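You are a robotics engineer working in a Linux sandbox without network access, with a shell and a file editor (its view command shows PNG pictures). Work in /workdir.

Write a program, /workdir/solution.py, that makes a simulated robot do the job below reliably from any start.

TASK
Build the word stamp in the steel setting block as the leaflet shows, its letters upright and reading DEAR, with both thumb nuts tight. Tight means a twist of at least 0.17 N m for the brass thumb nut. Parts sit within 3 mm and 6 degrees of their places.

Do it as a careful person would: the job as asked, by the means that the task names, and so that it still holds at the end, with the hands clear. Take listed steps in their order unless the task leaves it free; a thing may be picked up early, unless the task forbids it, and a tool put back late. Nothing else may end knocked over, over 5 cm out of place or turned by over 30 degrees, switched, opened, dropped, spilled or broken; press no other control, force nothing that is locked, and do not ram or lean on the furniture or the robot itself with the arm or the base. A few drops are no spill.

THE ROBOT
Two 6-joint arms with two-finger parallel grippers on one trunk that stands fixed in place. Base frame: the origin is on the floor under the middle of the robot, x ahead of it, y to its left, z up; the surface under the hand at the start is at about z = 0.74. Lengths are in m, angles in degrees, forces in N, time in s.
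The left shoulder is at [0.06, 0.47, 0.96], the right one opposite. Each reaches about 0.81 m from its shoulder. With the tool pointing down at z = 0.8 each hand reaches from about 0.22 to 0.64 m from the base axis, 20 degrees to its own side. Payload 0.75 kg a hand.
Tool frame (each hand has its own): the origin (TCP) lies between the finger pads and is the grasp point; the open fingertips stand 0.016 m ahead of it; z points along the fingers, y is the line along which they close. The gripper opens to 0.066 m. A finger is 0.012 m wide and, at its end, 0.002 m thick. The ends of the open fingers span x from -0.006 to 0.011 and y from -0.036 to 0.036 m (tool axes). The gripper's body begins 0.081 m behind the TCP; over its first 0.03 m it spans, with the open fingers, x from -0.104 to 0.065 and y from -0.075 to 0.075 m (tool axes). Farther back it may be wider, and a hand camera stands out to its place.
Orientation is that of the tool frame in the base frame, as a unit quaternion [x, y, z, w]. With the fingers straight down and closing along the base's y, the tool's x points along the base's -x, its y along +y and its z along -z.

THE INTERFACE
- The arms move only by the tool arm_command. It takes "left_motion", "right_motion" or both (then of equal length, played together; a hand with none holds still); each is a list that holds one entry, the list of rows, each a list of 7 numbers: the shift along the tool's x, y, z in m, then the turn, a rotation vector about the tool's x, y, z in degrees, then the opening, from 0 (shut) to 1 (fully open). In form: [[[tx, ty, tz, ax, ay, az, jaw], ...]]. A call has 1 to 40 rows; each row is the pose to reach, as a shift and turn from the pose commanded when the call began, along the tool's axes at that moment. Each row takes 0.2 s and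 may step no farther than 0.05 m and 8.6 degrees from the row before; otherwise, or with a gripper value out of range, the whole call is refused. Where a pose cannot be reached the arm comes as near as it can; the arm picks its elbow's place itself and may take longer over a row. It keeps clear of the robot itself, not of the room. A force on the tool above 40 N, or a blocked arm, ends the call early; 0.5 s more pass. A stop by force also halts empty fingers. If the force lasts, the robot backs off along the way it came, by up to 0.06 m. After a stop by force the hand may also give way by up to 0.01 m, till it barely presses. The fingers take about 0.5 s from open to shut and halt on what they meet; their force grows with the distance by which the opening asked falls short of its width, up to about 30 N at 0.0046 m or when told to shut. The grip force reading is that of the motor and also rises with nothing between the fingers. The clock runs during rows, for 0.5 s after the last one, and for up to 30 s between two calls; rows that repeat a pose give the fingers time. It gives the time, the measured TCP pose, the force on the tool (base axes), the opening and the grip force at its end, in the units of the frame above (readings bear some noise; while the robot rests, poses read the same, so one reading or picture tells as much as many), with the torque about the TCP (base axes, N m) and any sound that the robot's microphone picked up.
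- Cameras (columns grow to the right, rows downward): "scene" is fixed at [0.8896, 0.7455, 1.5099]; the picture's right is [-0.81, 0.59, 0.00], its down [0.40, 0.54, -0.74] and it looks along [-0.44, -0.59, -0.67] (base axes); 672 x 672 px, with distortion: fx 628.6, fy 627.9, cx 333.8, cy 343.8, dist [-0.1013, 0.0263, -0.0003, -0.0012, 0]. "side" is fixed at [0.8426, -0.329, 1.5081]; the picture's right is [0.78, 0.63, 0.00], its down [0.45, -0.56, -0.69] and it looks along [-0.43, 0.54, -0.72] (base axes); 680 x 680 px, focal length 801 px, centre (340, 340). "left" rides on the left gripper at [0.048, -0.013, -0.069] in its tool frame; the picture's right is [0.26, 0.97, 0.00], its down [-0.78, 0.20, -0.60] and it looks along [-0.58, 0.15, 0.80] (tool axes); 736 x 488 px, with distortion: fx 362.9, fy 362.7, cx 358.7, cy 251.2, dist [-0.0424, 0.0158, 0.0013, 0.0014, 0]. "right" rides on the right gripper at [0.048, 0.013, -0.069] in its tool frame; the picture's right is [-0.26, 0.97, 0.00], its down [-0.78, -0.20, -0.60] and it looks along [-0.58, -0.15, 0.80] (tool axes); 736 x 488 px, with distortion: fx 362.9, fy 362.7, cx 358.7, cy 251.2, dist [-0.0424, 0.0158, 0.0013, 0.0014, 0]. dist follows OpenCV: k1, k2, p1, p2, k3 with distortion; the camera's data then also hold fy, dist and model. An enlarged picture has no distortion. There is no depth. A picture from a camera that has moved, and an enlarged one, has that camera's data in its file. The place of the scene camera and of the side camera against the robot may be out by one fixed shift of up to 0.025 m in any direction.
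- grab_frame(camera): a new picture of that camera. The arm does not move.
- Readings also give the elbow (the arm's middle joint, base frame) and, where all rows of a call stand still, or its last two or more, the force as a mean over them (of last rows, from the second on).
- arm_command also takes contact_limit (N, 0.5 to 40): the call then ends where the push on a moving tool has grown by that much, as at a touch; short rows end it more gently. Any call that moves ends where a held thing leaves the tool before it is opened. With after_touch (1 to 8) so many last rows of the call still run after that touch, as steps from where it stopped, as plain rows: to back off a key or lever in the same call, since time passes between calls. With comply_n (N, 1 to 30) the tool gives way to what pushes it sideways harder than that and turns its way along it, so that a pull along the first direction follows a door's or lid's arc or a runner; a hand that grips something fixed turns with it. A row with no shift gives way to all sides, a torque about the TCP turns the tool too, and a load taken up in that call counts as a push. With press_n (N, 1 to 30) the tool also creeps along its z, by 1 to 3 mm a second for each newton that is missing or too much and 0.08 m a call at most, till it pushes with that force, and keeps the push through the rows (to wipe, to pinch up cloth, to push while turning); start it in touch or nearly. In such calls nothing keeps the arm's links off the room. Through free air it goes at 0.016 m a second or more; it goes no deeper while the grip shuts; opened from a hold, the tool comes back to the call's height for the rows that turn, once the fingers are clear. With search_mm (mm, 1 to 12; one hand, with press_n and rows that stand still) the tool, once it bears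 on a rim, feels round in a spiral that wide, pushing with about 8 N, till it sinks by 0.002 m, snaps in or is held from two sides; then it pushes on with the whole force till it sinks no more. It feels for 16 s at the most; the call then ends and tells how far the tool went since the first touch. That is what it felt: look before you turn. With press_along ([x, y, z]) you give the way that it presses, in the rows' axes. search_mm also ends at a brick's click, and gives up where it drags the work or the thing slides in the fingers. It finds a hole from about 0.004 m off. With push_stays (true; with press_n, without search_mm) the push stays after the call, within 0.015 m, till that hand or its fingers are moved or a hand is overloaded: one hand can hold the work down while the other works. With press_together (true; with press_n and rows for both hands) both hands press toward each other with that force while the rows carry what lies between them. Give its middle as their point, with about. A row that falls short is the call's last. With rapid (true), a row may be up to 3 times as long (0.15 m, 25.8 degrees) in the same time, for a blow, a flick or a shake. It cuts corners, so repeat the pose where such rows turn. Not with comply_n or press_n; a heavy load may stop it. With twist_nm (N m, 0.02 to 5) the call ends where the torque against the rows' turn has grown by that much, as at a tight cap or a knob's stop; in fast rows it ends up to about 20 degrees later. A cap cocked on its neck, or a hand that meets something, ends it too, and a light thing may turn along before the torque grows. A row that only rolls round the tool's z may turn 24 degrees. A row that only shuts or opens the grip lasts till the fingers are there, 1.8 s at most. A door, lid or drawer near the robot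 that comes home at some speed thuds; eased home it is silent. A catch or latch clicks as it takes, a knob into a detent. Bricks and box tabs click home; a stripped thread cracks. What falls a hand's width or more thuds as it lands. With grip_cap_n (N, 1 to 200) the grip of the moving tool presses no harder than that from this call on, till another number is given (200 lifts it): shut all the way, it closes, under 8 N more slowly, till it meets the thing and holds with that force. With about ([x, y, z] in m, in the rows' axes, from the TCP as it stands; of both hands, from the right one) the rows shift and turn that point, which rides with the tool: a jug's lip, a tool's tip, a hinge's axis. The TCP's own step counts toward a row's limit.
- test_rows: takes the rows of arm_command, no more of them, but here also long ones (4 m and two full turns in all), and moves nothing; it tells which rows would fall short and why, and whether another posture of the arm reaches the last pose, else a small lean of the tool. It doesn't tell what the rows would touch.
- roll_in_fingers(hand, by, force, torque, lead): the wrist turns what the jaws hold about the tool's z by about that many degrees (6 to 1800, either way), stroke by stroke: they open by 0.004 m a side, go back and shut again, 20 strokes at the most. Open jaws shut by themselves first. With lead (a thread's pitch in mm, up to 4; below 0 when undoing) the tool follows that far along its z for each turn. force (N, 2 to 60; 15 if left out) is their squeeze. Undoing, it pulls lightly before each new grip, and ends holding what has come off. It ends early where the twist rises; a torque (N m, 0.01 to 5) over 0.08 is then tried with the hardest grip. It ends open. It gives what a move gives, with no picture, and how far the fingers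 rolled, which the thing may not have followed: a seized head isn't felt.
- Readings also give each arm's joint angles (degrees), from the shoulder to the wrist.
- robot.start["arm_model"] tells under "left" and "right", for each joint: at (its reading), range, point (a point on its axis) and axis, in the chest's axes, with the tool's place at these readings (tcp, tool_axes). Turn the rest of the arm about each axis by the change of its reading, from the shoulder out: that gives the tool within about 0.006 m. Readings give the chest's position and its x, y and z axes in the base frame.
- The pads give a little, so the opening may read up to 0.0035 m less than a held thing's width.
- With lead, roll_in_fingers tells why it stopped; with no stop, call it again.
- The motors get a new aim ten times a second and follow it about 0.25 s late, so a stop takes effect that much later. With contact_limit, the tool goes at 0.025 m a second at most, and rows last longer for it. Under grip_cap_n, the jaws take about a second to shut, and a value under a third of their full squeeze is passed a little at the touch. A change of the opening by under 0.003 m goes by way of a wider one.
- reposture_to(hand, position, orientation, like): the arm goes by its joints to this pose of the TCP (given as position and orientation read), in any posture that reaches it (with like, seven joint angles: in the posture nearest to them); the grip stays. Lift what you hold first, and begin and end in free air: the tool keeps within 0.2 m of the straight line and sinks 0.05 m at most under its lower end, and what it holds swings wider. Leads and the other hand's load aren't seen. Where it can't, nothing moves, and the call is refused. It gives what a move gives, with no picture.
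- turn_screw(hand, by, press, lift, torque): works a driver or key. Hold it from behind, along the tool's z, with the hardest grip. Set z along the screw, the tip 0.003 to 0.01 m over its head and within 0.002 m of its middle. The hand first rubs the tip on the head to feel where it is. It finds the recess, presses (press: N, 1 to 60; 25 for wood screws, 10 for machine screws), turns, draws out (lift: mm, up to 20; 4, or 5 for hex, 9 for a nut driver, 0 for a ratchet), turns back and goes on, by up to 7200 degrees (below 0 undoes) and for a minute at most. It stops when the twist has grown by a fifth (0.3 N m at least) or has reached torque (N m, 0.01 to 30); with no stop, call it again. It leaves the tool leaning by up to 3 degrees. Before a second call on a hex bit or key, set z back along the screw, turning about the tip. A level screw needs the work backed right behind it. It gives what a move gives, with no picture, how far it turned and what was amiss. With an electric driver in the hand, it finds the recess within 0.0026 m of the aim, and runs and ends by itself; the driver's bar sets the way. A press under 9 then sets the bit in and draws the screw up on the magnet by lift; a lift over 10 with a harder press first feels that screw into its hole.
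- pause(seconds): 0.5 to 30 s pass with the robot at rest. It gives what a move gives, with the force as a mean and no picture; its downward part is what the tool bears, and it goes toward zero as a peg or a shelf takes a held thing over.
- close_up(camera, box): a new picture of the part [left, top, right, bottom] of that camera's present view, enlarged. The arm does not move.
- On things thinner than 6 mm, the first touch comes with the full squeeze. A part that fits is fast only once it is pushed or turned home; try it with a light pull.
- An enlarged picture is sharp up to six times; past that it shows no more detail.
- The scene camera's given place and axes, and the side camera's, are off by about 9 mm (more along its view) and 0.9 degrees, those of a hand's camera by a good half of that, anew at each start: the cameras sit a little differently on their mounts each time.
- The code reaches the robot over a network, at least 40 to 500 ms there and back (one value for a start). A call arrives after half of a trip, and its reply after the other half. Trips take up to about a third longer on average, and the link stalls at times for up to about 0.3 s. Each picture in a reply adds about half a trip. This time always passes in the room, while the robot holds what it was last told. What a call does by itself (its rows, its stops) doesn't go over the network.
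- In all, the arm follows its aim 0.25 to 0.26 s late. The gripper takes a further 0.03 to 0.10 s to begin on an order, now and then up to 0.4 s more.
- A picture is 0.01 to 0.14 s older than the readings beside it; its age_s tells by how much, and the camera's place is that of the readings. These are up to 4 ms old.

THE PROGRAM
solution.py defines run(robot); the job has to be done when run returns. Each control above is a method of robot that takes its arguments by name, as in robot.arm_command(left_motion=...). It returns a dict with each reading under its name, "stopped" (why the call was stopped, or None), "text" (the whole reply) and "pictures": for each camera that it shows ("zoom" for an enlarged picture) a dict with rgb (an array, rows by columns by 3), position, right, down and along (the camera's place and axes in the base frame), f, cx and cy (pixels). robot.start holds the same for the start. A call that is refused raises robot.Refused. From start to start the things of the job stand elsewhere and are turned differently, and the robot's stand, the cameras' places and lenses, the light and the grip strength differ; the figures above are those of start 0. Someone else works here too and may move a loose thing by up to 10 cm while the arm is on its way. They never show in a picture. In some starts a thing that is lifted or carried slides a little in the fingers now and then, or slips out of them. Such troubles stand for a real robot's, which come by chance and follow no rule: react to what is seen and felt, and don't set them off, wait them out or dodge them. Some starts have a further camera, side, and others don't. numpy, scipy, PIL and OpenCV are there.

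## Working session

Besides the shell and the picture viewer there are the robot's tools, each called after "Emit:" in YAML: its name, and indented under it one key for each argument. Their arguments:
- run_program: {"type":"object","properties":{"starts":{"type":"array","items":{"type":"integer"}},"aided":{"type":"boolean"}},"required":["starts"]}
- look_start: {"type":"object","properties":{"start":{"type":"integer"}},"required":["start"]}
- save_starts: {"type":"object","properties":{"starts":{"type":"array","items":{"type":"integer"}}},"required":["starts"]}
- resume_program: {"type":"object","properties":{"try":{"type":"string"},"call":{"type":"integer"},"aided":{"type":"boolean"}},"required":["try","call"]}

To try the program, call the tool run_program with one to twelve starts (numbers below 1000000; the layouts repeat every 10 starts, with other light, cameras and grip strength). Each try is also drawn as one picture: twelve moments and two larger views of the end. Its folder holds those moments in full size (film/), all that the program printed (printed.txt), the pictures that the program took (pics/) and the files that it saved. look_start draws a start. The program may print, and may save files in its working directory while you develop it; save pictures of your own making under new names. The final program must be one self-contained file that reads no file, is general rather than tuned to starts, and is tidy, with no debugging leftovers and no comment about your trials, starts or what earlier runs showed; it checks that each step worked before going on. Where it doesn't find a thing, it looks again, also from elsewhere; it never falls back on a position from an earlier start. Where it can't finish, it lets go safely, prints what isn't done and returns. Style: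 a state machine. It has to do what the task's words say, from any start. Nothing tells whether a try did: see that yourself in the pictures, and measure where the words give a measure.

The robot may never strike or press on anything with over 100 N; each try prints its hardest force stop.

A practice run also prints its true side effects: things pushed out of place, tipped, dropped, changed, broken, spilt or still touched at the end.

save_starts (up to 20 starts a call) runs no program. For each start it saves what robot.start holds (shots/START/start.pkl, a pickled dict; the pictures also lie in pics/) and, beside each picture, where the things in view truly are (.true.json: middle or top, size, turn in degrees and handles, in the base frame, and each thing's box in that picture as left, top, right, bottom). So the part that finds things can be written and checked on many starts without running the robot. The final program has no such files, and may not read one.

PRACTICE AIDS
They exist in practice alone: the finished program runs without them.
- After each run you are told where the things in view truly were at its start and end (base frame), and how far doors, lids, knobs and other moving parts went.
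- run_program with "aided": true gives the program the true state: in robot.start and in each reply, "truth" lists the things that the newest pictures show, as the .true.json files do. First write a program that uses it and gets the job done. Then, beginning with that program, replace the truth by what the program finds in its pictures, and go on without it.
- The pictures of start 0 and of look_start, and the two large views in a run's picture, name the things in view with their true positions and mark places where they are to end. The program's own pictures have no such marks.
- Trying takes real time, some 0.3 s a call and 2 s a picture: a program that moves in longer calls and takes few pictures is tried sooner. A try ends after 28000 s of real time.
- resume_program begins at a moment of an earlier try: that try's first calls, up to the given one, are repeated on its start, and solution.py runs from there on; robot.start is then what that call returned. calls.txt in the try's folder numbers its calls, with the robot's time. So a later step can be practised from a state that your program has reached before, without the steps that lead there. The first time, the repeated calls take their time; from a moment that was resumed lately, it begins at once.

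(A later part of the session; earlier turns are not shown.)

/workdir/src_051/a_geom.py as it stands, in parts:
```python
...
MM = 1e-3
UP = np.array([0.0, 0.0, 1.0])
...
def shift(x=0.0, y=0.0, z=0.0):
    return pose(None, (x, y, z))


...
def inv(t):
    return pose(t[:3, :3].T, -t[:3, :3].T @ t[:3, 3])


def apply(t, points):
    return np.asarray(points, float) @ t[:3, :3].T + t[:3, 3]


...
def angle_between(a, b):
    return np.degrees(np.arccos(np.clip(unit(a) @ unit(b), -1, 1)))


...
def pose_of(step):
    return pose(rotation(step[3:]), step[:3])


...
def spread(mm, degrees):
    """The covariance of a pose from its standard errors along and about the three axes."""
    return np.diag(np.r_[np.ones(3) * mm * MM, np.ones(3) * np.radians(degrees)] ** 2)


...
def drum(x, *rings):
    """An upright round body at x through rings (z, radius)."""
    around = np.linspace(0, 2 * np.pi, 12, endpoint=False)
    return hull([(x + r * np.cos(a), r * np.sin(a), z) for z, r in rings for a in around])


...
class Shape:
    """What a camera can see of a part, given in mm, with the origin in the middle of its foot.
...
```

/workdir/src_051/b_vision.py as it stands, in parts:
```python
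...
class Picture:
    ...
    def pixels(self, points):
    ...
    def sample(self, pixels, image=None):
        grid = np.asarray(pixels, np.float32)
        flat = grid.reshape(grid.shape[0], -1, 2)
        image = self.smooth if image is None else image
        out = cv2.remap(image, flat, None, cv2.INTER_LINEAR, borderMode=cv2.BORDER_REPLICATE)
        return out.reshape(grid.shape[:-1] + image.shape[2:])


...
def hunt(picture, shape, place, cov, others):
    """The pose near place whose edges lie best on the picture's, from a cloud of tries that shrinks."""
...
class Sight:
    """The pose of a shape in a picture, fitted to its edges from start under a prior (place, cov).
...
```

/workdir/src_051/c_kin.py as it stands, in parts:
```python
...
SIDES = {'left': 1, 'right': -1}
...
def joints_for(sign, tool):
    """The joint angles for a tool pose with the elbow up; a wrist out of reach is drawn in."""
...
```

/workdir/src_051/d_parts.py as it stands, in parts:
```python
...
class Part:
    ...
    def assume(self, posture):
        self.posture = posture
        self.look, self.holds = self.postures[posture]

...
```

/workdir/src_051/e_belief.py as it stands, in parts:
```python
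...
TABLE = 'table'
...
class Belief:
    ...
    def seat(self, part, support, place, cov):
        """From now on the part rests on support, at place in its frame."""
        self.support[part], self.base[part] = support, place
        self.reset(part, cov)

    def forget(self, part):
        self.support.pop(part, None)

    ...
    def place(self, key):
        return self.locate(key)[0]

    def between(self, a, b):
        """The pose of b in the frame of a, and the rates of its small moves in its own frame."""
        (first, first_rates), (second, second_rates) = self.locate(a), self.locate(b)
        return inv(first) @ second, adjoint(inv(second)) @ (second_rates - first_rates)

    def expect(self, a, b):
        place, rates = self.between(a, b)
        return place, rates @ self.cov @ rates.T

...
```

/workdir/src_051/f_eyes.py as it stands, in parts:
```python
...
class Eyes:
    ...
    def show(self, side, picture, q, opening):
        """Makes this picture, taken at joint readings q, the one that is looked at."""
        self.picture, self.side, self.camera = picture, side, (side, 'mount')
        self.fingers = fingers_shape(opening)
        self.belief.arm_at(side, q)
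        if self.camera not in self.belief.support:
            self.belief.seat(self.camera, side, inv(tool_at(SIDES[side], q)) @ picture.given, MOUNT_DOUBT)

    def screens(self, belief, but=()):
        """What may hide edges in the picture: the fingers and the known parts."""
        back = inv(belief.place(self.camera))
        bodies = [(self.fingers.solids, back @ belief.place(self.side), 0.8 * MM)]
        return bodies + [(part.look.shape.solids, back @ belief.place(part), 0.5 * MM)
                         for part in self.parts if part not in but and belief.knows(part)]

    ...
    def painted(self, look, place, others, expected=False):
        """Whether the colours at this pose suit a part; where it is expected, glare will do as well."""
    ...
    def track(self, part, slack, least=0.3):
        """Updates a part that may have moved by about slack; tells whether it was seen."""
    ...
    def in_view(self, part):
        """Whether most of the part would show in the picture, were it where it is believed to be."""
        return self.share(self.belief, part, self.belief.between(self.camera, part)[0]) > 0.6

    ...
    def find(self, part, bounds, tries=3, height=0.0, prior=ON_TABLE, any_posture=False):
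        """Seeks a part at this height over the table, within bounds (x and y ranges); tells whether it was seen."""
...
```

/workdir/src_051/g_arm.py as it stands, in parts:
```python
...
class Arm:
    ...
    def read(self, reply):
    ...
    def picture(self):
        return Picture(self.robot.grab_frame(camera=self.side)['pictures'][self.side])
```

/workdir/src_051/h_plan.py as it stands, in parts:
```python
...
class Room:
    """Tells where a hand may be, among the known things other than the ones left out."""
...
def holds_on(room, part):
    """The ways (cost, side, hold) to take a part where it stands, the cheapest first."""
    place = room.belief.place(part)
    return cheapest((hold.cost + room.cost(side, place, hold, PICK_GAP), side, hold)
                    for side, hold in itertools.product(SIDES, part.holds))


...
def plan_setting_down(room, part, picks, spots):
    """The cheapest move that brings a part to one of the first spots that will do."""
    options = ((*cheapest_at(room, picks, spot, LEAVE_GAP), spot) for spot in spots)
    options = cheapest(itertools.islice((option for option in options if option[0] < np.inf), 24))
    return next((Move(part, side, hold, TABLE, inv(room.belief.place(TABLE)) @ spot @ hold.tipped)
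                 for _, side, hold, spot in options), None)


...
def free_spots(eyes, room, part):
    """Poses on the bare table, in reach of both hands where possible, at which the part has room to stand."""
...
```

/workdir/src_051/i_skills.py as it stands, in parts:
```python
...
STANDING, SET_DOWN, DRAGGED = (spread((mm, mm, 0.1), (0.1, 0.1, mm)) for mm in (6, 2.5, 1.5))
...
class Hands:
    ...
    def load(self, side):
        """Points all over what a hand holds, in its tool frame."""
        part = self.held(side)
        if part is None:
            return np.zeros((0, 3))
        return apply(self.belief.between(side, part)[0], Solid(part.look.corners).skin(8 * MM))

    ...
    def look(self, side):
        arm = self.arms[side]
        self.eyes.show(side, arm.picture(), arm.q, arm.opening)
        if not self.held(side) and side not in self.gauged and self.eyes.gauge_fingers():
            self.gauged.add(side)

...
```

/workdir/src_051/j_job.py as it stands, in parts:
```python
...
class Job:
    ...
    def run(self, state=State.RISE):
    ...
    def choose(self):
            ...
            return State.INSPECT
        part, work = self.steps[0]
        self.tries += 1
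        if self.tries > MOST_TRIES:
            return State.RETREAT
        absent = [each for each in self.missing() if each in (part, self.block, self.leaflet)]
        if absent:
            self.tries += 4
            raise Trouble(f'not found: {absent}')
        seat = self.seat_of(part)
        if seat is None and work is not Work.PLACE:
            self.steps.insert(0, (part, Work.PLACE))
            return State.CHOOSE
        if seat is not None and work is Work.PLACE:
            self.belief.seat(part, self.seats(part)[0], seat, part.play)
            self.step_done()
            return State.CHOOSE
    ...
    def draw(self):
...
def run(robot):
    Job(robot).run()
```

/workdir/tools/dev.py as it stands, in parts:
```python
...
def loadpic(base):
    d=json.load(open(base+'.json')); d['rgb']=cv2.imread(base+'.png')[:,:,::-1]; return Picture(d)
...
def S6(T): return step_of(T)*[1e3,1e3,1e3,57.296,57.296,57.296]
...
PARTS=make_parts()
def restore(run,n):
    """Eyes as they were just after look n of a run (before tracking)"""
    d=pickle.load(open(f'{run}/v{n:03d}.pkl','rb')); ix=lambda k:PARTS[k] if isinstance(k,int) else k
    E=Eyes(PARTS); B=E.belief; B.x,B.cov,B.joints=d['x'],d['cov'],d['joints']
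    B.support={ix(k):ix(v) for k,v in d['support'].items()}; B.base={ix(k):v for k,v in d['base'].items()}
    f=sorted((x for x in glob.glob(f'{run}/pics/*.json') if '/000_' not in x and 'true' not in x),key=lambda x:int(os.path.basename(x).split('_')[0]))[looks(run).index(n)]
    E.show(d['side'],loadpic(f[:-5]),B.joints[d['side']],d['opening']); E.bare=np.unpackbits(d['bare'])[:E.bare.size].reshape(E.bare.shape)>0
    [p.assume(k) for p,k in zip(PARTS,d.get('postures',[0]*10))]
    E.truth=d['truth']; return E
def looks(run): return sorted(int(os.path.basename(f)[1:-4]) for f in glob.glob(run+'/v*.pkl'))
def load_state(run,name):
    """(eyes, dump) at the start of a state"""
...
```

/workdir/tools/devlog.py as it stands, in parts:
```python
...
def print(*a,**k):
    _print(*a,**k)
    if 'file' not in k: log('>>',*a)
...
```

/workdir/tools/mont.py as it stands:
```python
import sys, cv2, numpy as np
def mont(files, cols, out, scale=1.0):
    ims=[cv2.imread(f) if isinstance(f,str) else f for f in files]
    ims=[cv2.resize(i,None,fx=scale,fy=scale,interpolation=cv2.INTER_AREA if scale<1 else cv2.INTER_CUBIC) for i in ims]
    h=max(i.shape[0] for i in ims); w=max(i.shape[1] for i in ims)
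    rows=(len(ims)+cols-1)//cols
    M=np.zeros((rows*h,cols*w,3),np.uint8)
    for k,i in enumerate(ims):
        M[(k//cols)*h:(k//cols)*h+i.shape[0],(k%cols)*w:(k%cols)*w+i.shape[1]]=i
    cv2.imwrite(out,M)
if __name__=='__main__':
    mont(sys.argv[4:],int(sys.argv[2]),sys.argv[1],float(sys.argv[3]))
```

View /workdir/view/208_d.png

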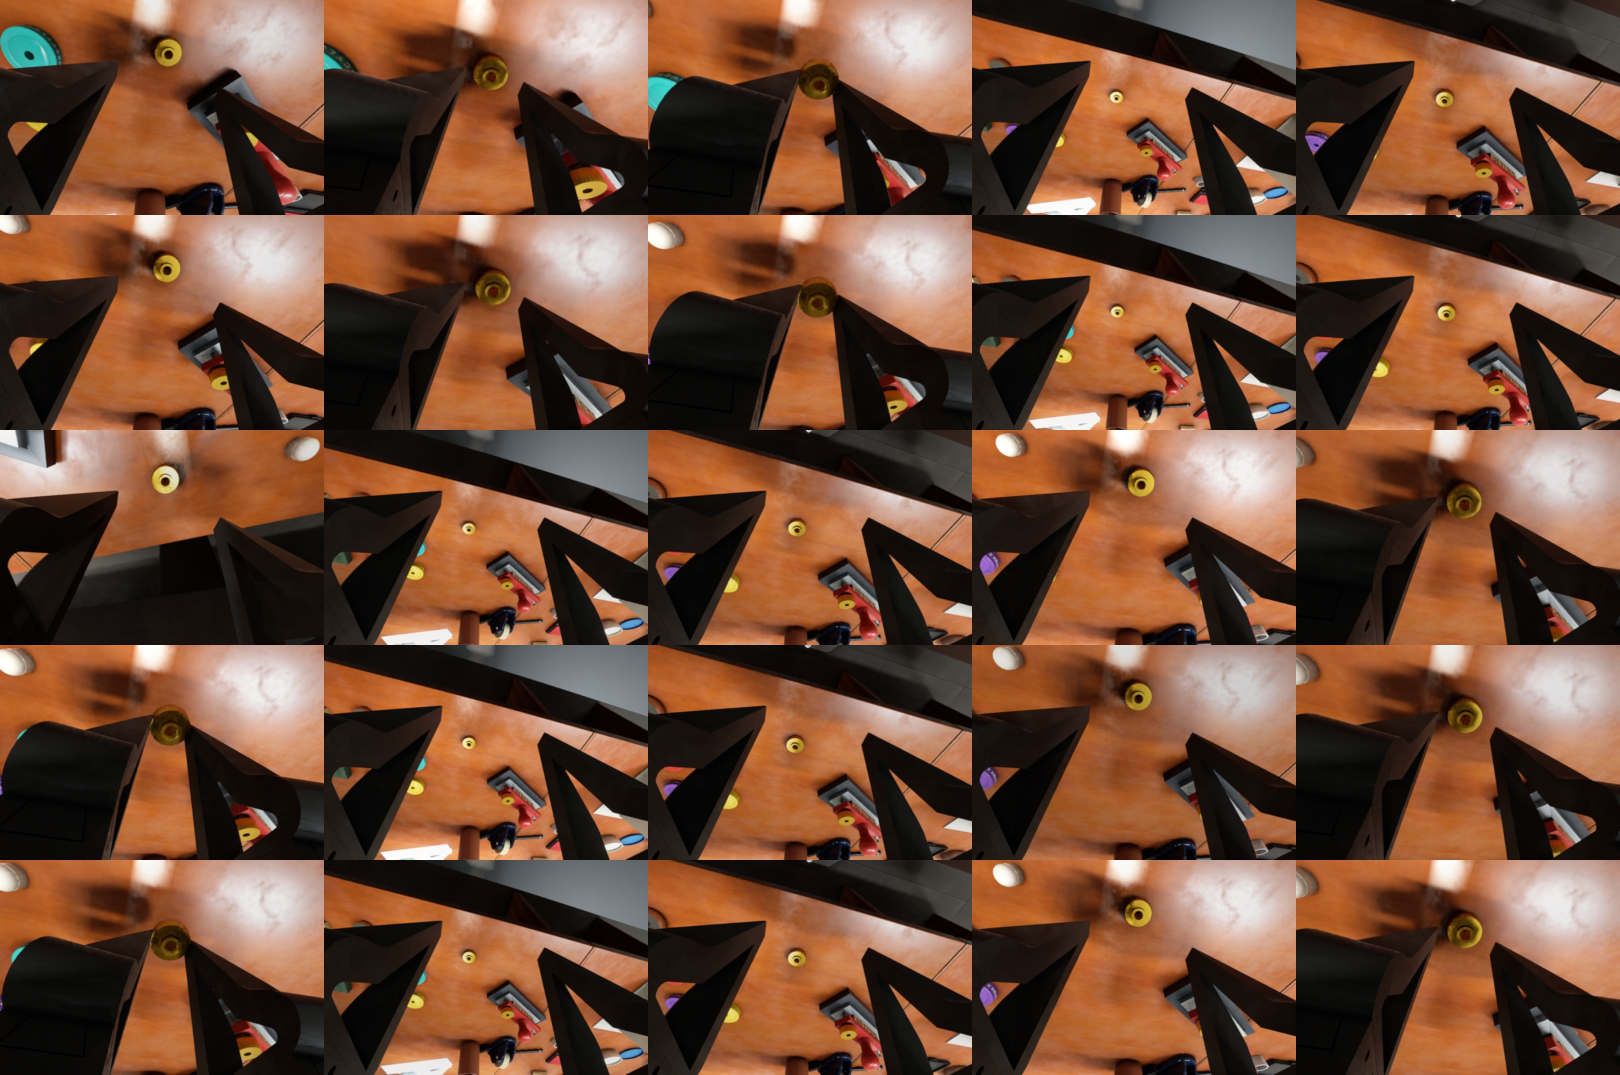

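View /workdir/view/208_e.png

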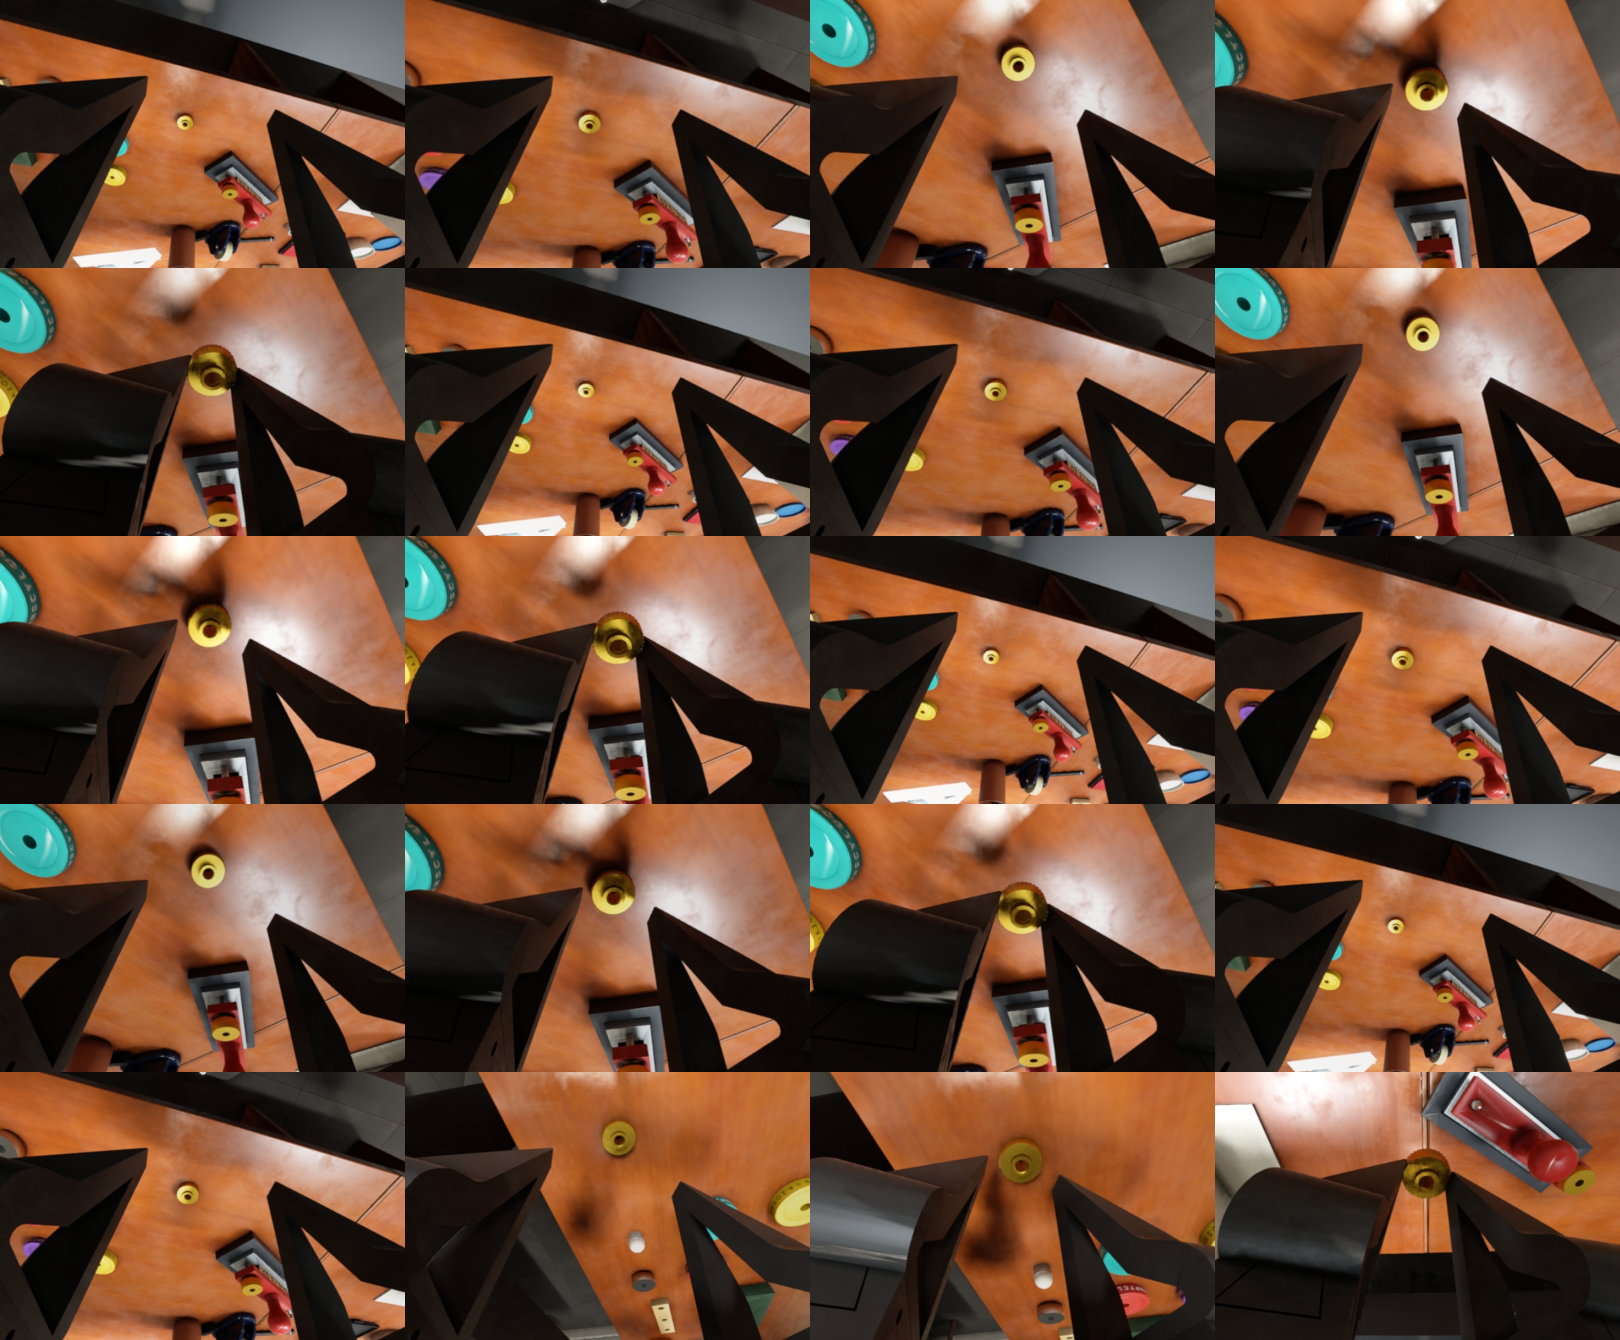

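```bash
cd /workdir; ls runs/051_start198/s*.pkl | tail -30 | xargs -n1 basename | tr '\n' ' '; cat exp/x_tip.py; cat src/c_kin.py; sed -n '/^def scan_edges/,$p' src/b_vision.py
```

```text
s341_VERIFY.pkl s342_CHOOSE.pkl s342_PICK.pkl s349_SET_DOWN.pkl s350_RECOVER.pkl s354_SURVEY.pkl s362_CHOOSE.pkl s362_PICK.pkl s372_SET_DOWN.pkl s383_CHOOSE.pkl s383_PICK.pkl s393_INSERT.pkl s417_VERIFY.pkl s418_CHOOSE.pkl s418_SCREW.pkl s470_CHOOSE.pkl s470_PICK.pkl s477_INSERT.pkl s500_VERIFY.pkl s501_CHOOSE.pkl s501_SCREW.pkl s569_CHOOSE.pkl s569_SCREW.pkl s624_CHOOSE.pkl s624_SCREW.pkl s644_CHOOSE.pkl s644_SCREW.pkl s670_CHOOSE.pkl s670_INSPECT.pkl s671_RETREAT.pkl MOST_TROUBLES=12
def _until(job,part,state,done):
    for _ in range(40):
        try: state=getattr(job,state.name.lower())()
        except Trouble as t:
            print(state.name,t); job.troubles+=1; state=State.RECOVER
            if job.troubles>6: raise
        if state is State.CHOOSE and part not in job.missing() and done(): return
        if state is State.RETREAT: raise Trouble('gave up')
def _topple(job,part,at,deep,width,ways,spins):
    import random
    job.steps=[(part,Work.PLACE)]; job.tries=0
    keep=part.postures[part.posture]; post=part.posture
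    part.holds=righting_holds(part.look,at,deep,width,ways,spins)
    for _ in range(3):
        room=job.hands.room([part]); part.posture=1
        spots=list(free_spots(job.eyes,room,part)); part.posture=post; random.Random(int(job.hands.arms['left'].reply['clock']*10)).shuffle(spots)
        picks=holds_on(room,part)
        job.move=next((m for m in (plan_setting_down(room,part,picks,[s]) for s in spots) if m and room.cost(m.side,job.belief.place(TABLE)@m.place,m.hold,LEAVE_GAP)<5),None)
        print('TOPPLE',part,len(picks),_mv(job.move))
        if job.move is None: part.assume(post); return False
        if job.hands.reach(job.move): break
    job.hands.grasp(job.move); job.hands.set_down(job.move); job.hands.lose(part)
    _until(job,part,State.SURVEY,lambda:True)
    print('  -> posture',part.posture,S6(job.belief.place(part))); return True
def _run(robot):
    job=Job(robot); job.draws=9; job.rise(); job.survey()
    a,b=job.nuts
    def right(p):
        job.steps=[(p,Work.PLACE)]; job.tries=0
        if p.posture: _until(job,p,State.CHOOSE,lambda:p.posture==0)
        print('RIGHTED',p,p.posture,S6(job.belief.place(p)),'tries',job.tries)
    S=range(0,360,30); W=[(-38,-82,0),(-42,-82,0)]
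    for scene in range(3):
        try:
            if scene==0: _topple(job,a,(0,0,10),3.5,25,W,S); right(a)
            if scene==1:
                _topple(job,b,(0,0,10),3.5,25,W,S)
                if b.posture==1: _topple(job,b,(0,0,12.5),4,25,[(-20,-60,0),(-30,-60,0)],(0,))
                right(b)
            if scene==2: _topple(job,job.handle,(0,0,43.8),5,26.4,[(-45,-80,0),(-50,-85,0),(-40,-75,.5)],(0,180)); right(job.handle)
        except Trouble as t:
            print('FAILED',scene,t); job.troubles=0; job.recover(); job.survey()
    job.retreat()


# ---------------------------------------------------------------- kinematics

SIDES = {'left': 1, 'right': -1}
UPPER_ARM, FOREARM, HAND = (0.05967, 0.3), 0.3, 0.1997
STRETCH = np.hypot(*UPPER_ARM) + FOREARM
LIMITS = np.array([(-175, 175), (-104, 70), (2, 178), (-175, 175), (-105, 126), (-175, 175)], float)


def shoulder_of(sign):
    return np.array([0.06, 0.47 * sign, 0.96])


def links(sign, q):
    """The frames of shoulder, elbow, wrist and tool at joint angles q."""
    shoulder = pose(None, shoulder_of(sign)) @ turn('z', -sign * q[0]) @ turn('y', q[1])
    elbow = shoulder @ shift(UPPER_ARM[0], 0, UPPER_ARM[1]) @ turn('y', q[2] - 90)
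    wrist = elbow @ shift(FOREARM) @ turn('x', -sign * q[3]) @ turn('y', q[4])
    return shoulder, elbow, wrist, wrist @ shift(HAND) @ turn('x', -sign * q[5]) @ turn('y', 90)


def tool_at(sign, q):
    return links(sign, q)[3]


def joints_for(sign, tool):
    """The joint angles for a tool pose with the elbow up; a wrist out of reach is drawn in."""
    to_wrist = tool[:3, 3] - HAND * tool[:3, 2] - shoulder_of(sign)
    upper, bend = np.hypot(*UPPER_ARM), np.arctan2(*UPPER_ARM)
    far = min(np.linalg.norm(to_wrist), STRETCH)
    at_shoulder = np.arccos(np.clip((upper ** 2 + far ** 2 - FOREARM ** 2) / (2 * upper * far), -1, 1))
    at_elbow = np.arccos(np.clip((far ** 2 - upper ** 2 - FOREARM ** 2) / (2 * upper * FOREARM), -1, 1))
    q = np.degrees([-sign * np.arctan2(to_wrist[1], to_wrist[0]),
                    np.arctan2(np.hypot(*to_wrist[:2]), to_wrist[2]) - at_shoulder - bend, at_elbow + bend])
    m = inv(turn('z', -sign * q[0]) @ turn('y', q[1] + q[2] - 90)) @ tool @ turn('y', -90)
    return np.r_[q, np.degrees([-sign * np.arctan2(m[1, 0], -m[2, 0]), np.arccos(np.clip(m[0, 0], -1, 1)),
                                -sign * np.arctan2(m[0, 1], m[0, 2])])]


def jacobian(sign, q):
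    """The tool's shift (m) and turn (rad), in base axes, for one radian of each joint."""
    shoulder, elbow, wrist, tool = links(sign, q)
    axes = np.array([-sign * UP, shoulder[:3, 1], elbow[:3, 1],
                     -sign * elbow[:3, 0], wrist[:3, 1], -sign * wrist[:3, 0]])
    points = np.array([f[:3, 3] for f in (shoulder, shoulder, elbow, elbow, wrist, wrist)])
    return np.vstack([np.cross(axes, tool[:3, 3] - points).T, axes.T])


def hanging(at, yaw):
    """The tool pointing down at this place; at yaw 0 its camera looks along the base's x."""
    return pose(None, at) @ turn('z', yaw) @ turn('y', 180)
def scan_edges(picture, look, table, bounds, others, keep):
    """Likely poses (camera frame) of a part that stands on the plane table, within bounds of it.

    The picture is laid flat at the height of the part's face, and the face's edges are tried there.
    """
    grain = look.grain * MM
    middles, spans = look.shape.pieces(UP, grain)
    flat = (np.abs(middles[:, 2] - look.face * MM) < 1.5 * MM) & (spans[:, 2] == 0)
    middles, spans = middles[flat, :2] / grain, spans[flat, :2]
    half = int(np.linalg.norm(middles, axis=1).max()) + 2
    xs, ys = (np.arange(low - half * grain, high + half * grain, grain) for low, high in bounds)
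    grid, pixels, seen = level_grid(picture, table, xs, ys, look.face * MM)
    sparse = grid[::4, ::4]
    free = unhidden(sparse.reshape(-1, 3), others).reshape(sparse.shape[:2]).astype(np.uint8)
    seen &= cv2.resize(cv2.erode(free, None), None, fx=4, fy=4)[:len(ys), :len(xs)] > 0
    if not seen.any():
        return []
    rows, columns = np.nonzero(seen)
    top, left = max(rows.min() - 2 * half, 0), max(columns.min() - 2 * half, 0)
    crop = np.s_[top:rows.max() + 2 * half + 1, left:columns.max() + 2 * half + 1]
    shrink = grain * picture.f[0] / np.median(np.linalg.norm(grid[seen], axis=1))
    source = cv2.GaussianBlur(picture.rgb, (0, 0), max(0.3, 0.4 * shrink))
    field = directions(picture.sample(pixels[crop], source), 0.8) * seen[crop][..., None]
    best = best_yaw = None
    for yaw in look.yaws:
        rot = turn('z', yaw)[:2, :2]
        cells = np.rint(middles @ rot.T).astype(int) + half
        stencil = np.zeros((2 * half + 1, 2 * half + 1, 2), np.float32)
        np.add.at(stencil, (cells[:, 1], cells[:, 0]), doubled(spans @ rot.T))
        response = cv2.matchTemplate(field, stencil, cv2.TM_CCORR) / len(cells)
        if best is None:
            best, best_yaw = response, np.zeros(response.shape)
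        best_yaw[response > best] = yaw
        best = np.maximum(best, response)
    return [table @ shift(xs[left + column + half], ys[top + row + half]) @ turn('z', best_yaw[row, column])
            for row, column in itertools.islice(peaks(best, look.faintest, look.apart / grain), keep)]


def scan_colours(picture, look, table, bounds, others, keep):
    """Likely poses of a toppled part, which has no level face: all its turns, at patches of its colour and size."""
    cell, middle = 2 * MM, look.spots.mean(axis=0)
    xs, ys = (np.arange(low - look.size / 2, high + look.size / 2, cell) for low, high in bounds)
    grid, pixels, seen = level_grid(picture, table, xs, ys, middle[2])
    seen &= look.hue(picture.sample(pixels))
    seen[seen] = unhidden(grid[seen], others)
    narrow, wide = (cv2.GaussianBlur(np.float32(seen), (0, 0), share * look.size / cell) for share in (0.2, 0.6))
    return [table @ shift(xs[column], ys[row]) @ turn('z', yaw) @ shift(*-middle[:2])
            for row, column in itertools.islice(peaks(narrow - wide, look.faintest, look.size / cell), 2 * keep)
            for yaw in look.yaws]
```

```bash
cd /workdir && cat > exp/a208.py <<'E'
exec(open('/workdir/tools/dev.py').read())
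E,d=load_state('runs/051_start198','s470_CHOOSE'); B=E.belief; nut=PARTS[8]
print('table',B.place(TABLE)[2,3],[ (s,S6(pose_of(B.x[B.slot[s,'stand']])),np.degrees(B.x[B.slot[s,'joints']])) for s in SIDES])
for n in (461,463,473,488,490,500,599,609,679):
    p=loadpic('runs/052_start208/pics/%d_left'%n)
    t=p.given@inv(B.base['left','mount']); print(n,t[:3,3]*1e3,'lean %.0f'%angle_between(t[:3,2],-UP),t[:3,2])
for at in [(0.33,0.0),(0.33,-0.03),(0.36,0.02),(0.3,0.05),(0.42,0.0),(0.5,0.0),(0.33,0.25)]:
    nut.assume(2); B.seat(nut,TABLE,shift(*at),SET_DOWN)
    room=Room(B,PARTS,[nut]); t0=time.time(); picks=holds_on(room,nut)
    r=[p for p in picks if p[2].cost<5]
    print(at,len(picks),len(r),[round(p[0],1) for p in r[:30]],'t %.1f'%(time.time()-t0))
    spots=list(itertools.islice(free_spots(E,room,nut),200))
    m=plan_setting_down(room,nut,picks,spots); print('  ',len(spots),m and (m.hold.cost,S6(m.place)),'t %.1f'%(time.time()-t0))
E
python exp/a208.py
```

```text
table 0.7388974305619616 [('left', array([-0.52,  1.54,  0.84,  0.09,  0.47,  0.  ]), array([ 0.45, -0.37,  0.11, -1.62, -0.51,  0.16])), ('right', array([-0.48,  0.1 ,  1.65,  0.04,  0.28,  0.  ]), array([ 0.34, -0.12,  0.47,  0.09, -2.08, -0.1 ]))]
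461 [362.34  20.82 817.62] lean 1 [-0.02 -0.   -1.  ]
463 [358.78  22.76 777.85] lean 1 [-0.02 -0.   -1.  ]
473 [325.37  22.78 797.39] lean 1 [-0.02  0.   -1.  ]
488 [324.53  18.46 817.32] lean 1 [-0.02 -0.   -1.  ]
490 [322.93  18.45 776.62] lean 1 [-0.02 -0.   -1.  ]
500 [321.87   1.6  796.68] lean 2 [-0.03  0.   -1.  ]
599 [322.97   9.43 818.01] lean 1 [-0.02 -0.   -1.  ]
609 [320.64   3.77 797.92] lean 1 [-0.02  0.   -1.  ]
679 [313.91  -4.43 817.88] lean 2 [-0.03 -0.01 -1.  ]
(0.33, 0.0) 122 10 [np.float64(2.7), np.float64(2.7), np.float64(2.7), np.float64(2.7), np.float64(2.7), np.float64(2.7), np.float64(2.7), np.float64(2.7), np.float64(2.7), np.float64(3.5)] t 0.2
   144 (10.0, array([320.,   0.,   0.,   0.,   0.,   0.])) t 0.4
(0.33, -0.03) 120 10 [np.float64(2.7), np.float64(2.7), np.float64(2.7), np.float64(2.7), np.float64(2.7), np.float64(2.7), np.float64(2.7), np.float64(2.7), np.float64(2.8), np.float64(3.0)] t 0.2
   144 (10.0, array([320.,   0.,   0.,   0.,   0.,   0.])) t 0.3
(0.36, 0.02) 104 7 [np.float64(2.7), np.float64(2.7), np.float64(2.7), np.float64(2.7), np.float64(2.7), np.float64(2.7), np.float64(2.7)] t 0.3
   144 (10.0, array([320.,   0.,   0.,   0.,   0.,   0.])) t 0.4
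(0.3, 0.05) 92 4 [np.float64(2.7), np.float64(2.7), np.float64(2.7), np.float64(2.7)] t 0.2
   144 (10.0, array([320.,   0.,   0.,   0.,   0.,   0.])) t 0.3
(0.42, 0.0) 61 5 [np.float64(2.7), np.float64(2.7), np.float64(2.7), np.float64(2.7), np.float64(2.7)] t 0.2
   144 (10.0, array([320.,   0.,   0.,   0.,   0.,   0.])) t 0.8
(0.5, 0.0) 29 6 [np.float64(2.7), np.float64(2.7), np.float64(2.7), np.float64(2.7), np.float64(2.7), np.float64(2.7)] t 0.1
   144 (10.0, array([320.,   0.,   0.,   0.,   0.,   0.])) t 0.4
(0.33, 0.25) 70 6 [np.float64(2.7), np.float64(2.7), np.float64(2.7), np.float64(2.7), np.float64(2.9), np.float64(3.4)] t 0.2
   144 (10.0, array([320.,   0.,   0.,   0.,   0.,   0.])) t 0.3
```

```bash
cd /workdir && cat > exp/b208.py <<'E'
exec(open('/workdir/tools/dev.py').read())
from multiprocessing import Pool
def both(E,nut):
    out=[]; B=E.belief; keep=nut.posture
    place,cov=B.expect(E.camera,nut); cov=cov+spread((4,4,.1),(.1,.1,1))+spread(.2,.2); others=E.screens(B,[nut])
    for k in (0,2):
        sh=nut.postures[k][0].shape
        s=Sight(E.picture,sh,place,cov,hunt(E.picture,sh,place,cov,others),others)
        out+=[s.score,s.weakest]
    eye=inv(place)[:3,3]
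    return [np.linalg.norm(eye)*1e3,angle_between(eye,UP)]+out
def inverted():
    E,d=load_state('runs/051_start198','s470_CHOOSE'); nut=PARTS[8]; rows=[]
    for n in (457,459,461,463,484,486,488,490,511,513,517,524,526,528,530,550,552,554,556,576,578,580,582,594,596,599,601,620,622,624,626,647,649,651,653,675,677,679,681):
        E,d=load_state('runs/051_start198','s470_CHOOSE'); B=E.belief
        for p in PARTS[:8]: B.forget(p)
        p=loadpic('runs/052_start208/pics/%d_left'%n); t=p.given@inv(B.base['left','mount'])
        E.show('left',p,joints_for(1,t),0.037 if t[2,3]<.79 else .066); B.forget(nut); nut.assume(2)
        keep=nut.look.paint; nut.look.paint=lambda c,w:True
        ok=E.find(nut,((.29,.40),(-.04,.06)),1); nut.look.paint=keep
        if not ok: print(n,'not found'); continue
        r=both(E,nut); paint=E.painted(nut.look,B.between(E.camera,nut)[0],E.screens(B,[nut]))
        B.forget(nut); f=E.find(nut,((.29,.40),(-.04,.06)),1,any_posture=True)
        print(n,np.array(r),'paint',paint,'find',f,nut.posture)
def upright(run):
    rows=[]
    for n in looks(run):
        d=pickle.load(open(f'{run}/v{n:03d}.pkl','rb'))
        if not any(d['support'].get(i)==TABLE for i in (7,8)): continue
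        E=restore(run,n)
        for nut in PARTS[7:9]:
            B=E.belief
            if B.support.get(nut)==TABLE and not nut.posture:
                pl=B.between(E.camera,nut)[0]
                if np.linalg.norm(pl[:3,3])<.24 and E.in_view(nut) and E.track(nut,STANDING): rows.append([int(run[-3:]),n]+both(E,nut))
    return rows
if __name__=='__main__':
    if sys.argv[1]=='i': inverted()
    else:
        with Pool(6) as P: rows=sum(P.map(upright,sorted(glob.glob('runs/051_*'))),[])
        np.save('view/upright.npy',rows); R=np.array(rows); print(len(R))
        R=R[np.argsort(R[:,4]-R[:,6])]; print(R[:30])
E
nproc; (python exp/b208.py u > view/b208_u.txt 2>&1 &) ; time python exp/b208.py i; sleep 45; cat view/b208_u.txt
```

```text
2Traceback (most recent call last):
  File "/workdir/exp/b208.py", line 38, in <module>
    if sys.argv[1]=='i': inverted()
                         ~~~~~~~~^^
  File "/workdir/exp/b208.py", line 22, in inverted
    r=both(E,nut); paint=E.painted(nut.look,B.between(E.camera,nut)[0],E.screens(B,[nut]))
                                            ~~~~~~~~~^^^^^^^^^^^^^^
  File "/workdir/src/e_belief.py", line 118, in between
    (first, first_rates), (second, second_rates) = self.locate(a), self.locate(b)
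                                                                   ~~~~~~~~~~~^^^
  File "/workdir/src/e_belief.py", line 107, in locate
    under, rates = self.locate(self.support[key])
                               ~~~~~~~~~~~~^^^^^
KeyError: second nut

real	0m2.143s
user	0m0.958s
sys	0m0.119s
```

```bash
cd /workdir && sed -i 's/        r=both(E,nut); paint/        B=E.belief; r=both(E,nut); paint/' exp/b208.py && time python exp/b208.py i; sleep 20; cat view/b208_u.txt
```

```text
457 [315.88  33.5    0.72   0.7    0.73   0.65] paint True find True 2
459 [225.14  31.14   0.67   0.65   0.85   0.79] paint True find True 2
461 not found
463 [123.    22.     0.5    0.47   0.67   0.59] paint True find True 2
484 [307.13  31.01   0.78   0.78   0.76   0.73] paint True find True 2
486 [228.2   31.35   0.71   0.7    0.73   0.65] paint True find True 2
488 not found
490 not found
511 [307.38  30.95   0.72   0.7    0.72   0.67] paint True find True 2
513 [226.96  30.93   0.71   0.7    0.73   0.67] paint True find True 2
517 [159.37  15.88   0.51   0.48   0.73   0.66] paint True find True 2
524 [305.97  31.45   0.72   0.7    0.68   0.6 ] paint True find True 2
526 [227.46  31.12   0.67   0.67   0.69   0.61] paint True find True 2
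528 not found
530 [122.58  21.56   0.44   0.37   0.61   0.56] paint True find False 2
550 [304.23  31.17   0.72   0.7    0.68   0.6 ] paint True find True 1
552 [227.24  31.69   0.71   0.7    0.76   0.69] paint True find True 2
554 [160.4   15.59   0.44   0.43   0.62   0.59] paint True find False 2
556 [123.68  21.54   0.41   0.33   0.67   0.64] paint True find True 2
576 [305.11  31.12   0.78   0.72   0.72   0.67] paint True find True 2
578 [225.94  31.13   0.71   0.7    0.79   0.7 ] paint True find True 2
580 not found
582 not found
594 [305.8   31.26   0.83   0.8    0.8    0.8 ] paint True find True 2
596 [225.62  31.18   0.71   0.7    0.76   0.69] paint True find True 2
599 not found
601 not found
620 [306.44  31.27   0.83   0.8    0.72   0.67] paint True find True 0
622 [226.02  31.14   0.71   0.7    0.76   0.69] paint True find True 2
624 not found
626 not found
647 [307.37  31.12   0.78   0.72   0.76   0.73] paint True find True 2
649 [227.37  31.14   0.67   0.67   0.79   0.77] paint True find True 2
651 not found
653 not found
675 [305.73  31.34   0.78   0.78   0.76   0.73] paint True find True 2
677 [226.36  30.82   0.71   0.7    0.75   0.71] paint True find True 2
679 not found
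681 not found
187
[[198.   359.   227.75  33.55   0.57   0.53   0.52   0.44]
 [189.   384.   151.17  15.62   0.74   0.72   0.69   0.68]
 [191.   373.   125.02  24.49   0.71   0.68   0.64   0.62]
 [198.   365.   148.42  31.76   0.71   0.71   0.64   0.58]
 [191.   472.   159.17  18.47   0.69   0.66   0.58   0.57]
 [197.   243.   226.69  42.69   0.7    0.66   0.59   0.56]
 [191.   136.   181.67  13.9    0.71   0.57   0.6    0.58]
 [196.   303.   160.1   16.76   0.78   0.69   0.65   0.6 ]
 [198.   362.   224.59  31.12   0.77   0.74   0.62   0.62]
 [199.   273.   150.4   18.62   0.83   0.81   0.69   0.68]
 [198.   385.   159.63  17.96   0.78   0.76   0.63   0.57]
 [199.   139.   197.06  32.99   0.7    0.69   0.55   0.53]
 [196.   305.   121.8   22.6    0.88   0.84   0.73   0.73]
 [188.   422.   153.37  16.69   0.72   0.72   0.57   0.54]
 [188.   315.   154.06  16.25   0.72   0.68   0.57   0.55]
 [195.   286.   161.45  17.18   0.71   0.69   0.55   0.52]
 [198.   190.   198.41  34.82   0.74   0.74   0.57   0.57]
 [197.   245.   201.52  50.1    0.67   0.61   0.5    0.45]
 [197.   437.   155.36  18.58   0.81   0.76   0.63   0.61]
 [196.   242.   186.79  26.85   0.73   0.71   0.55   0.5 ]
 [191.   450.   158.72  24.88   0.69   0.64   0.51   0.47]
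 [195.   221.   216.06  40.07   0.73   0.69   0.55   0.43]
 [200.   405.   119.43  21.46   0.69   0.68   0.51   0.5 ]
 [199.   275.   115.64  24.85   0.74   0.73   0.55   0.52]
 [189.   404.   146.68  16.43   0.82   0.79   0.63   0.53]
 [189.   305.   148.3   15.93   0.8    0.76   0.6    0.56]
 [188.   182.   186.57  31.06   0.78   0.74   0.59   0.58]
 [199.   300.   222.57  23.75   0.68   0.63   0.49   0.46]
 [194.   429.   148.08  18.09   0.79   0.76   0.59   0.57]
 [194.   317.   147.05  17.88   0.81   0.78   0.61   0.58]]
real	0m42.249s
user	0m45.908s
sys	0m4.433s
```

```bash
cd /workdir && cat > exp/c208.py <<'E'
exec(open('/workdir/exp/b208.py').read().split("if __name__")[0])
def at(n,where=(0.322,0.005)):
    E,d=load_state('runs/051_start198','s470_CHOOSE'); B=E.belief; nut=PARTS[8]
    for p in PARTS[:8]: B.forget(p)
    p=loadpic('runs/052_start208/pics/%d_left'%n); t=p.given@inv(B.base['left','mount'])
    E.show('left',p,joints_for(1,t),0.037 if t[2,3]<.79 else .066); nut.assume(2)
    tip=apply(B.place('left'),(0.004,0,0)); B.seat(nut,TABLE,shift(*tip[:2]),STANDING)
    return E,nut
if __name__=='__main__':
  ims=[]
  for n in (461,463,488,490,582,599,601,626,679,681):
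    E,nut=at(n); B=E.belief
    place,cov=B.expect(E.camera,nut); cov=cov+spread(.2,.2); sh=nut.look.shape; o=E.screens(B,[nut])
    s=Sight(E.picture,sh,place,cov,hunt(E.picture,sh,place,cov,o),o); print(n,'%.2f %.2f'%(s.score,s.weakest),S6(inv(place)@s.place))
    c=E.picture.pixels(apply(s.place,(0,0,.008))); x,y=(c*3).astype(int); r=160
    im=draw(E.picture,[(sh,s.place)],3); ims.append(cv2.copyMakeBorder(im,r,r,r,r,0)[y:y+2*r,x:x+2*r])
  mont(ims,5,'view/208_f.png')
E
python exp/c208.py
```

```text
461 0.54 0.49 [-8.85 11.06 -0.43 -0.04 -0.01  0.03]
463 0.64 0.56 [-5.13  9.04 -0.5   0.04 -0.01  0.02]
488 0.54 0.50 [-7.82 10.21 -0.55 -0.01  0.02  0.01]
490 0.51 0.45 [-5.56 10.39 -0.95  0.   -0.01  0.01]
582 0.51 0.47 [-6.83 10.02 -0.95  0.01  0.02 -0.  ]
599 0.58 0.53 [-13.09   3.49  -0.48   0.    -0.01  -0.01]
601 0.51 0.48 [-10.79   6.08  -1.02   0.01   0.01  -0.01]
626 0.52 0.47 [-9.91  5.07 -0.96  0.   -0.01 -0.01]
679 0.62 0.57 [15.94  0.39 -0.23  0.   -0.01  0.02]
681 0.48 0.48 [11.79  0.87 -0.14 -0.01  0.02  0.01]
```

View /workdir/view/208_f.png

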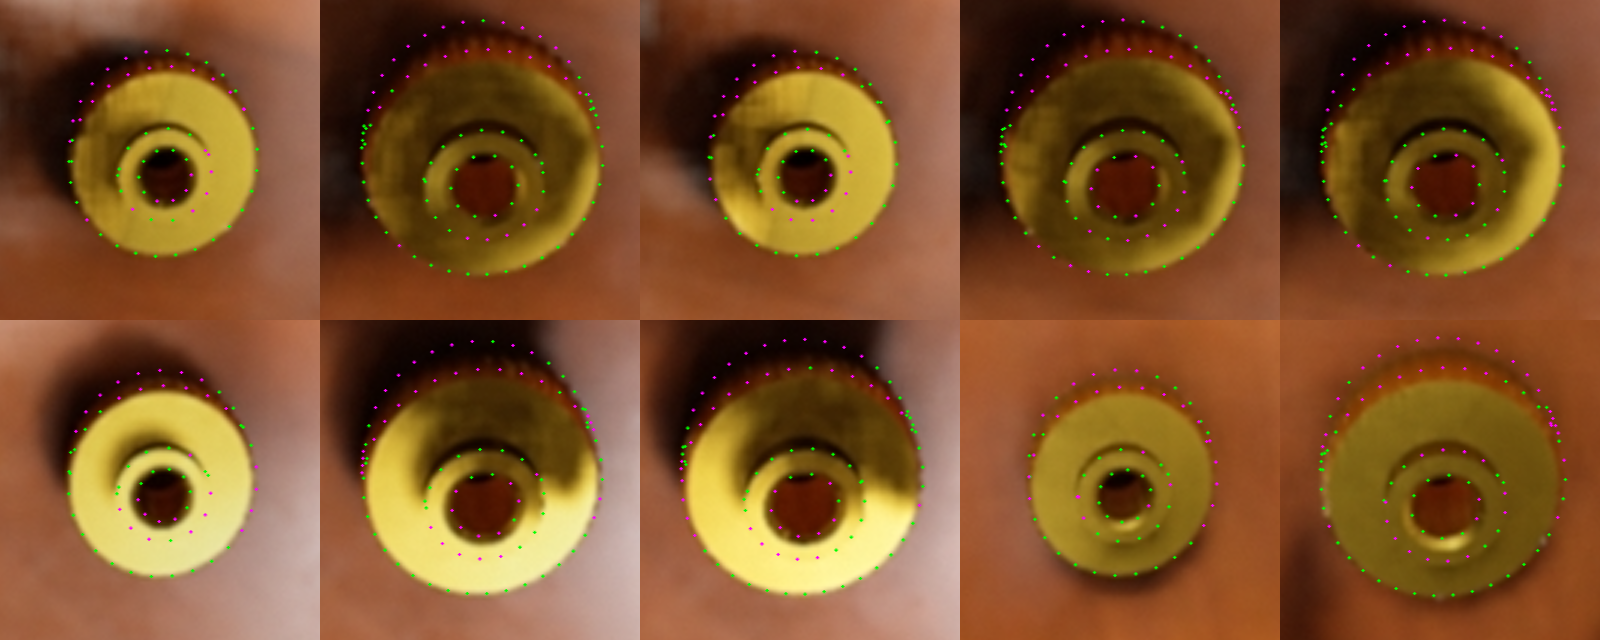

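```bash
cd /workdir && cat > exp/d208.py <<'E'
exec(open('/workdir/exp/c208.py').read().split("if __name__")[0])
import matplotlib
E
cat > exp/d208.py <<'E'
src=open('/workdir/exp/c208.py').read().rsplit("if __name__",1)[0]; exec(src)
def mk(rw=11.95,rb=5.8,rh=4.1,foot=True,low=True):
    return Shape(rings=[(0,10,rw),(0,14,rb),(0,14,rh)]+[(0,10,6.05)]*foot+[(0,.3,12.3)]*low,rods=[(0,12.5,1,9)],solids=[drum(0,(0,12.3),(10,12.0)),drum(0,(10,6),(14,5.9))])
ims=[]
for n in (461,463,488,490,582,599,601,626,679,681):
    E,nut=at(n); B=E.belief
    place,cov=B.expect(E.camera,nut); cov=cov+spread((6,6,1.5),.2); sh=mk(); o=E.screens(B,[nut])
    s=Sight(E.picture,sh,place,cov,hunt(E.picture,sh,place,cov,o),o); print(n,'%.2f %.2f'%(s.score,s.weakest),S6(inv(place)@s.place),end=' ')
    # radial profiles of step strength
    for z,rs in ((10,np.arange(11,13,.05)),(14,np.arange(5.2,6.6,.05)),(14,np.arange(2.8,4.9,.05))):
        a=np.linspace(0,2*np.pi,90,endpoint=False)
        def ring(r): return E.picture.sample(E.picture.pixels(apply(s.place,np.c_[r*np.cos(a),r*np.sin(a),0*a+z]*MM))[None])[0]
        st=[np.linalg.norm(ring(r+.15)-ring(r-.15),axis=1).mean() for r in rs]; print('| %.2f'%rs[np.argmax(st)],end=' ')
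    print()
    c=E.picture.pixels(apply(s.place,(0,0,.008))); x,y=(c*3).astype(int); r=160
    im=draw(E.picture,[(sh,s.place)],3); ims.append(cv2.copyMakeBorder(im,r,r,r,r,0)[y:y+2*r,x:x+2*r])
mont(ims,5,'view/208_f.png')
E
python exp/d208.py
```

```text
461 0.67 0.60 [-8.6  11.13 -0.86  0.03  0.01  0.01] | 11.90 | 5.85 | 3.95 
463 0.71 0.71 [-4.44  9.3  -1.1  -0.02  0.04  0.01] | 11.90 | 6.05 | 4.10 
488 0.72 0.67 [-7.66 10.3  -0.95  0.06  0.01  0.  ] | 11.90 | 5.90 | 4.00 
490 0.73 0.67 [-5.44 10.51 -0.84 -0.05  0.    0.  ] | 11.95 | 6.05 | 4.10 
582 0.77 0.74 [-6.38 10.24 -1.45  0.01  0.03  0.  ] | 11.95 | 6.00 | 4.05 
599 0.66 0.60 [-12.69   3.53  -1.26   0.05   0.05  -0.  ] | 11.90 | 5.85 | 3.90 
601 0.68 0.67 [-10.43   6.37  -1.65   0.04  -0.02  -0.  ] | 11.90 | 6.00 | 4.05 
626 0.77 0.74 [-9.62  5.55 -1.66  0.02 -0.01 -0.  ] | 11.95 | 6.00 | 4.05 
679 0.79 0.71 [15.62 -0.14 -1.06  0.01 -0.02  0.01] | 11.90 | 5.90 | 4.05 
681 0.78 0.69 [11.5  -0.42 -1.71  0.02 -0.03  0.  ] | 11.85 | 6.00 | 4.10 
```

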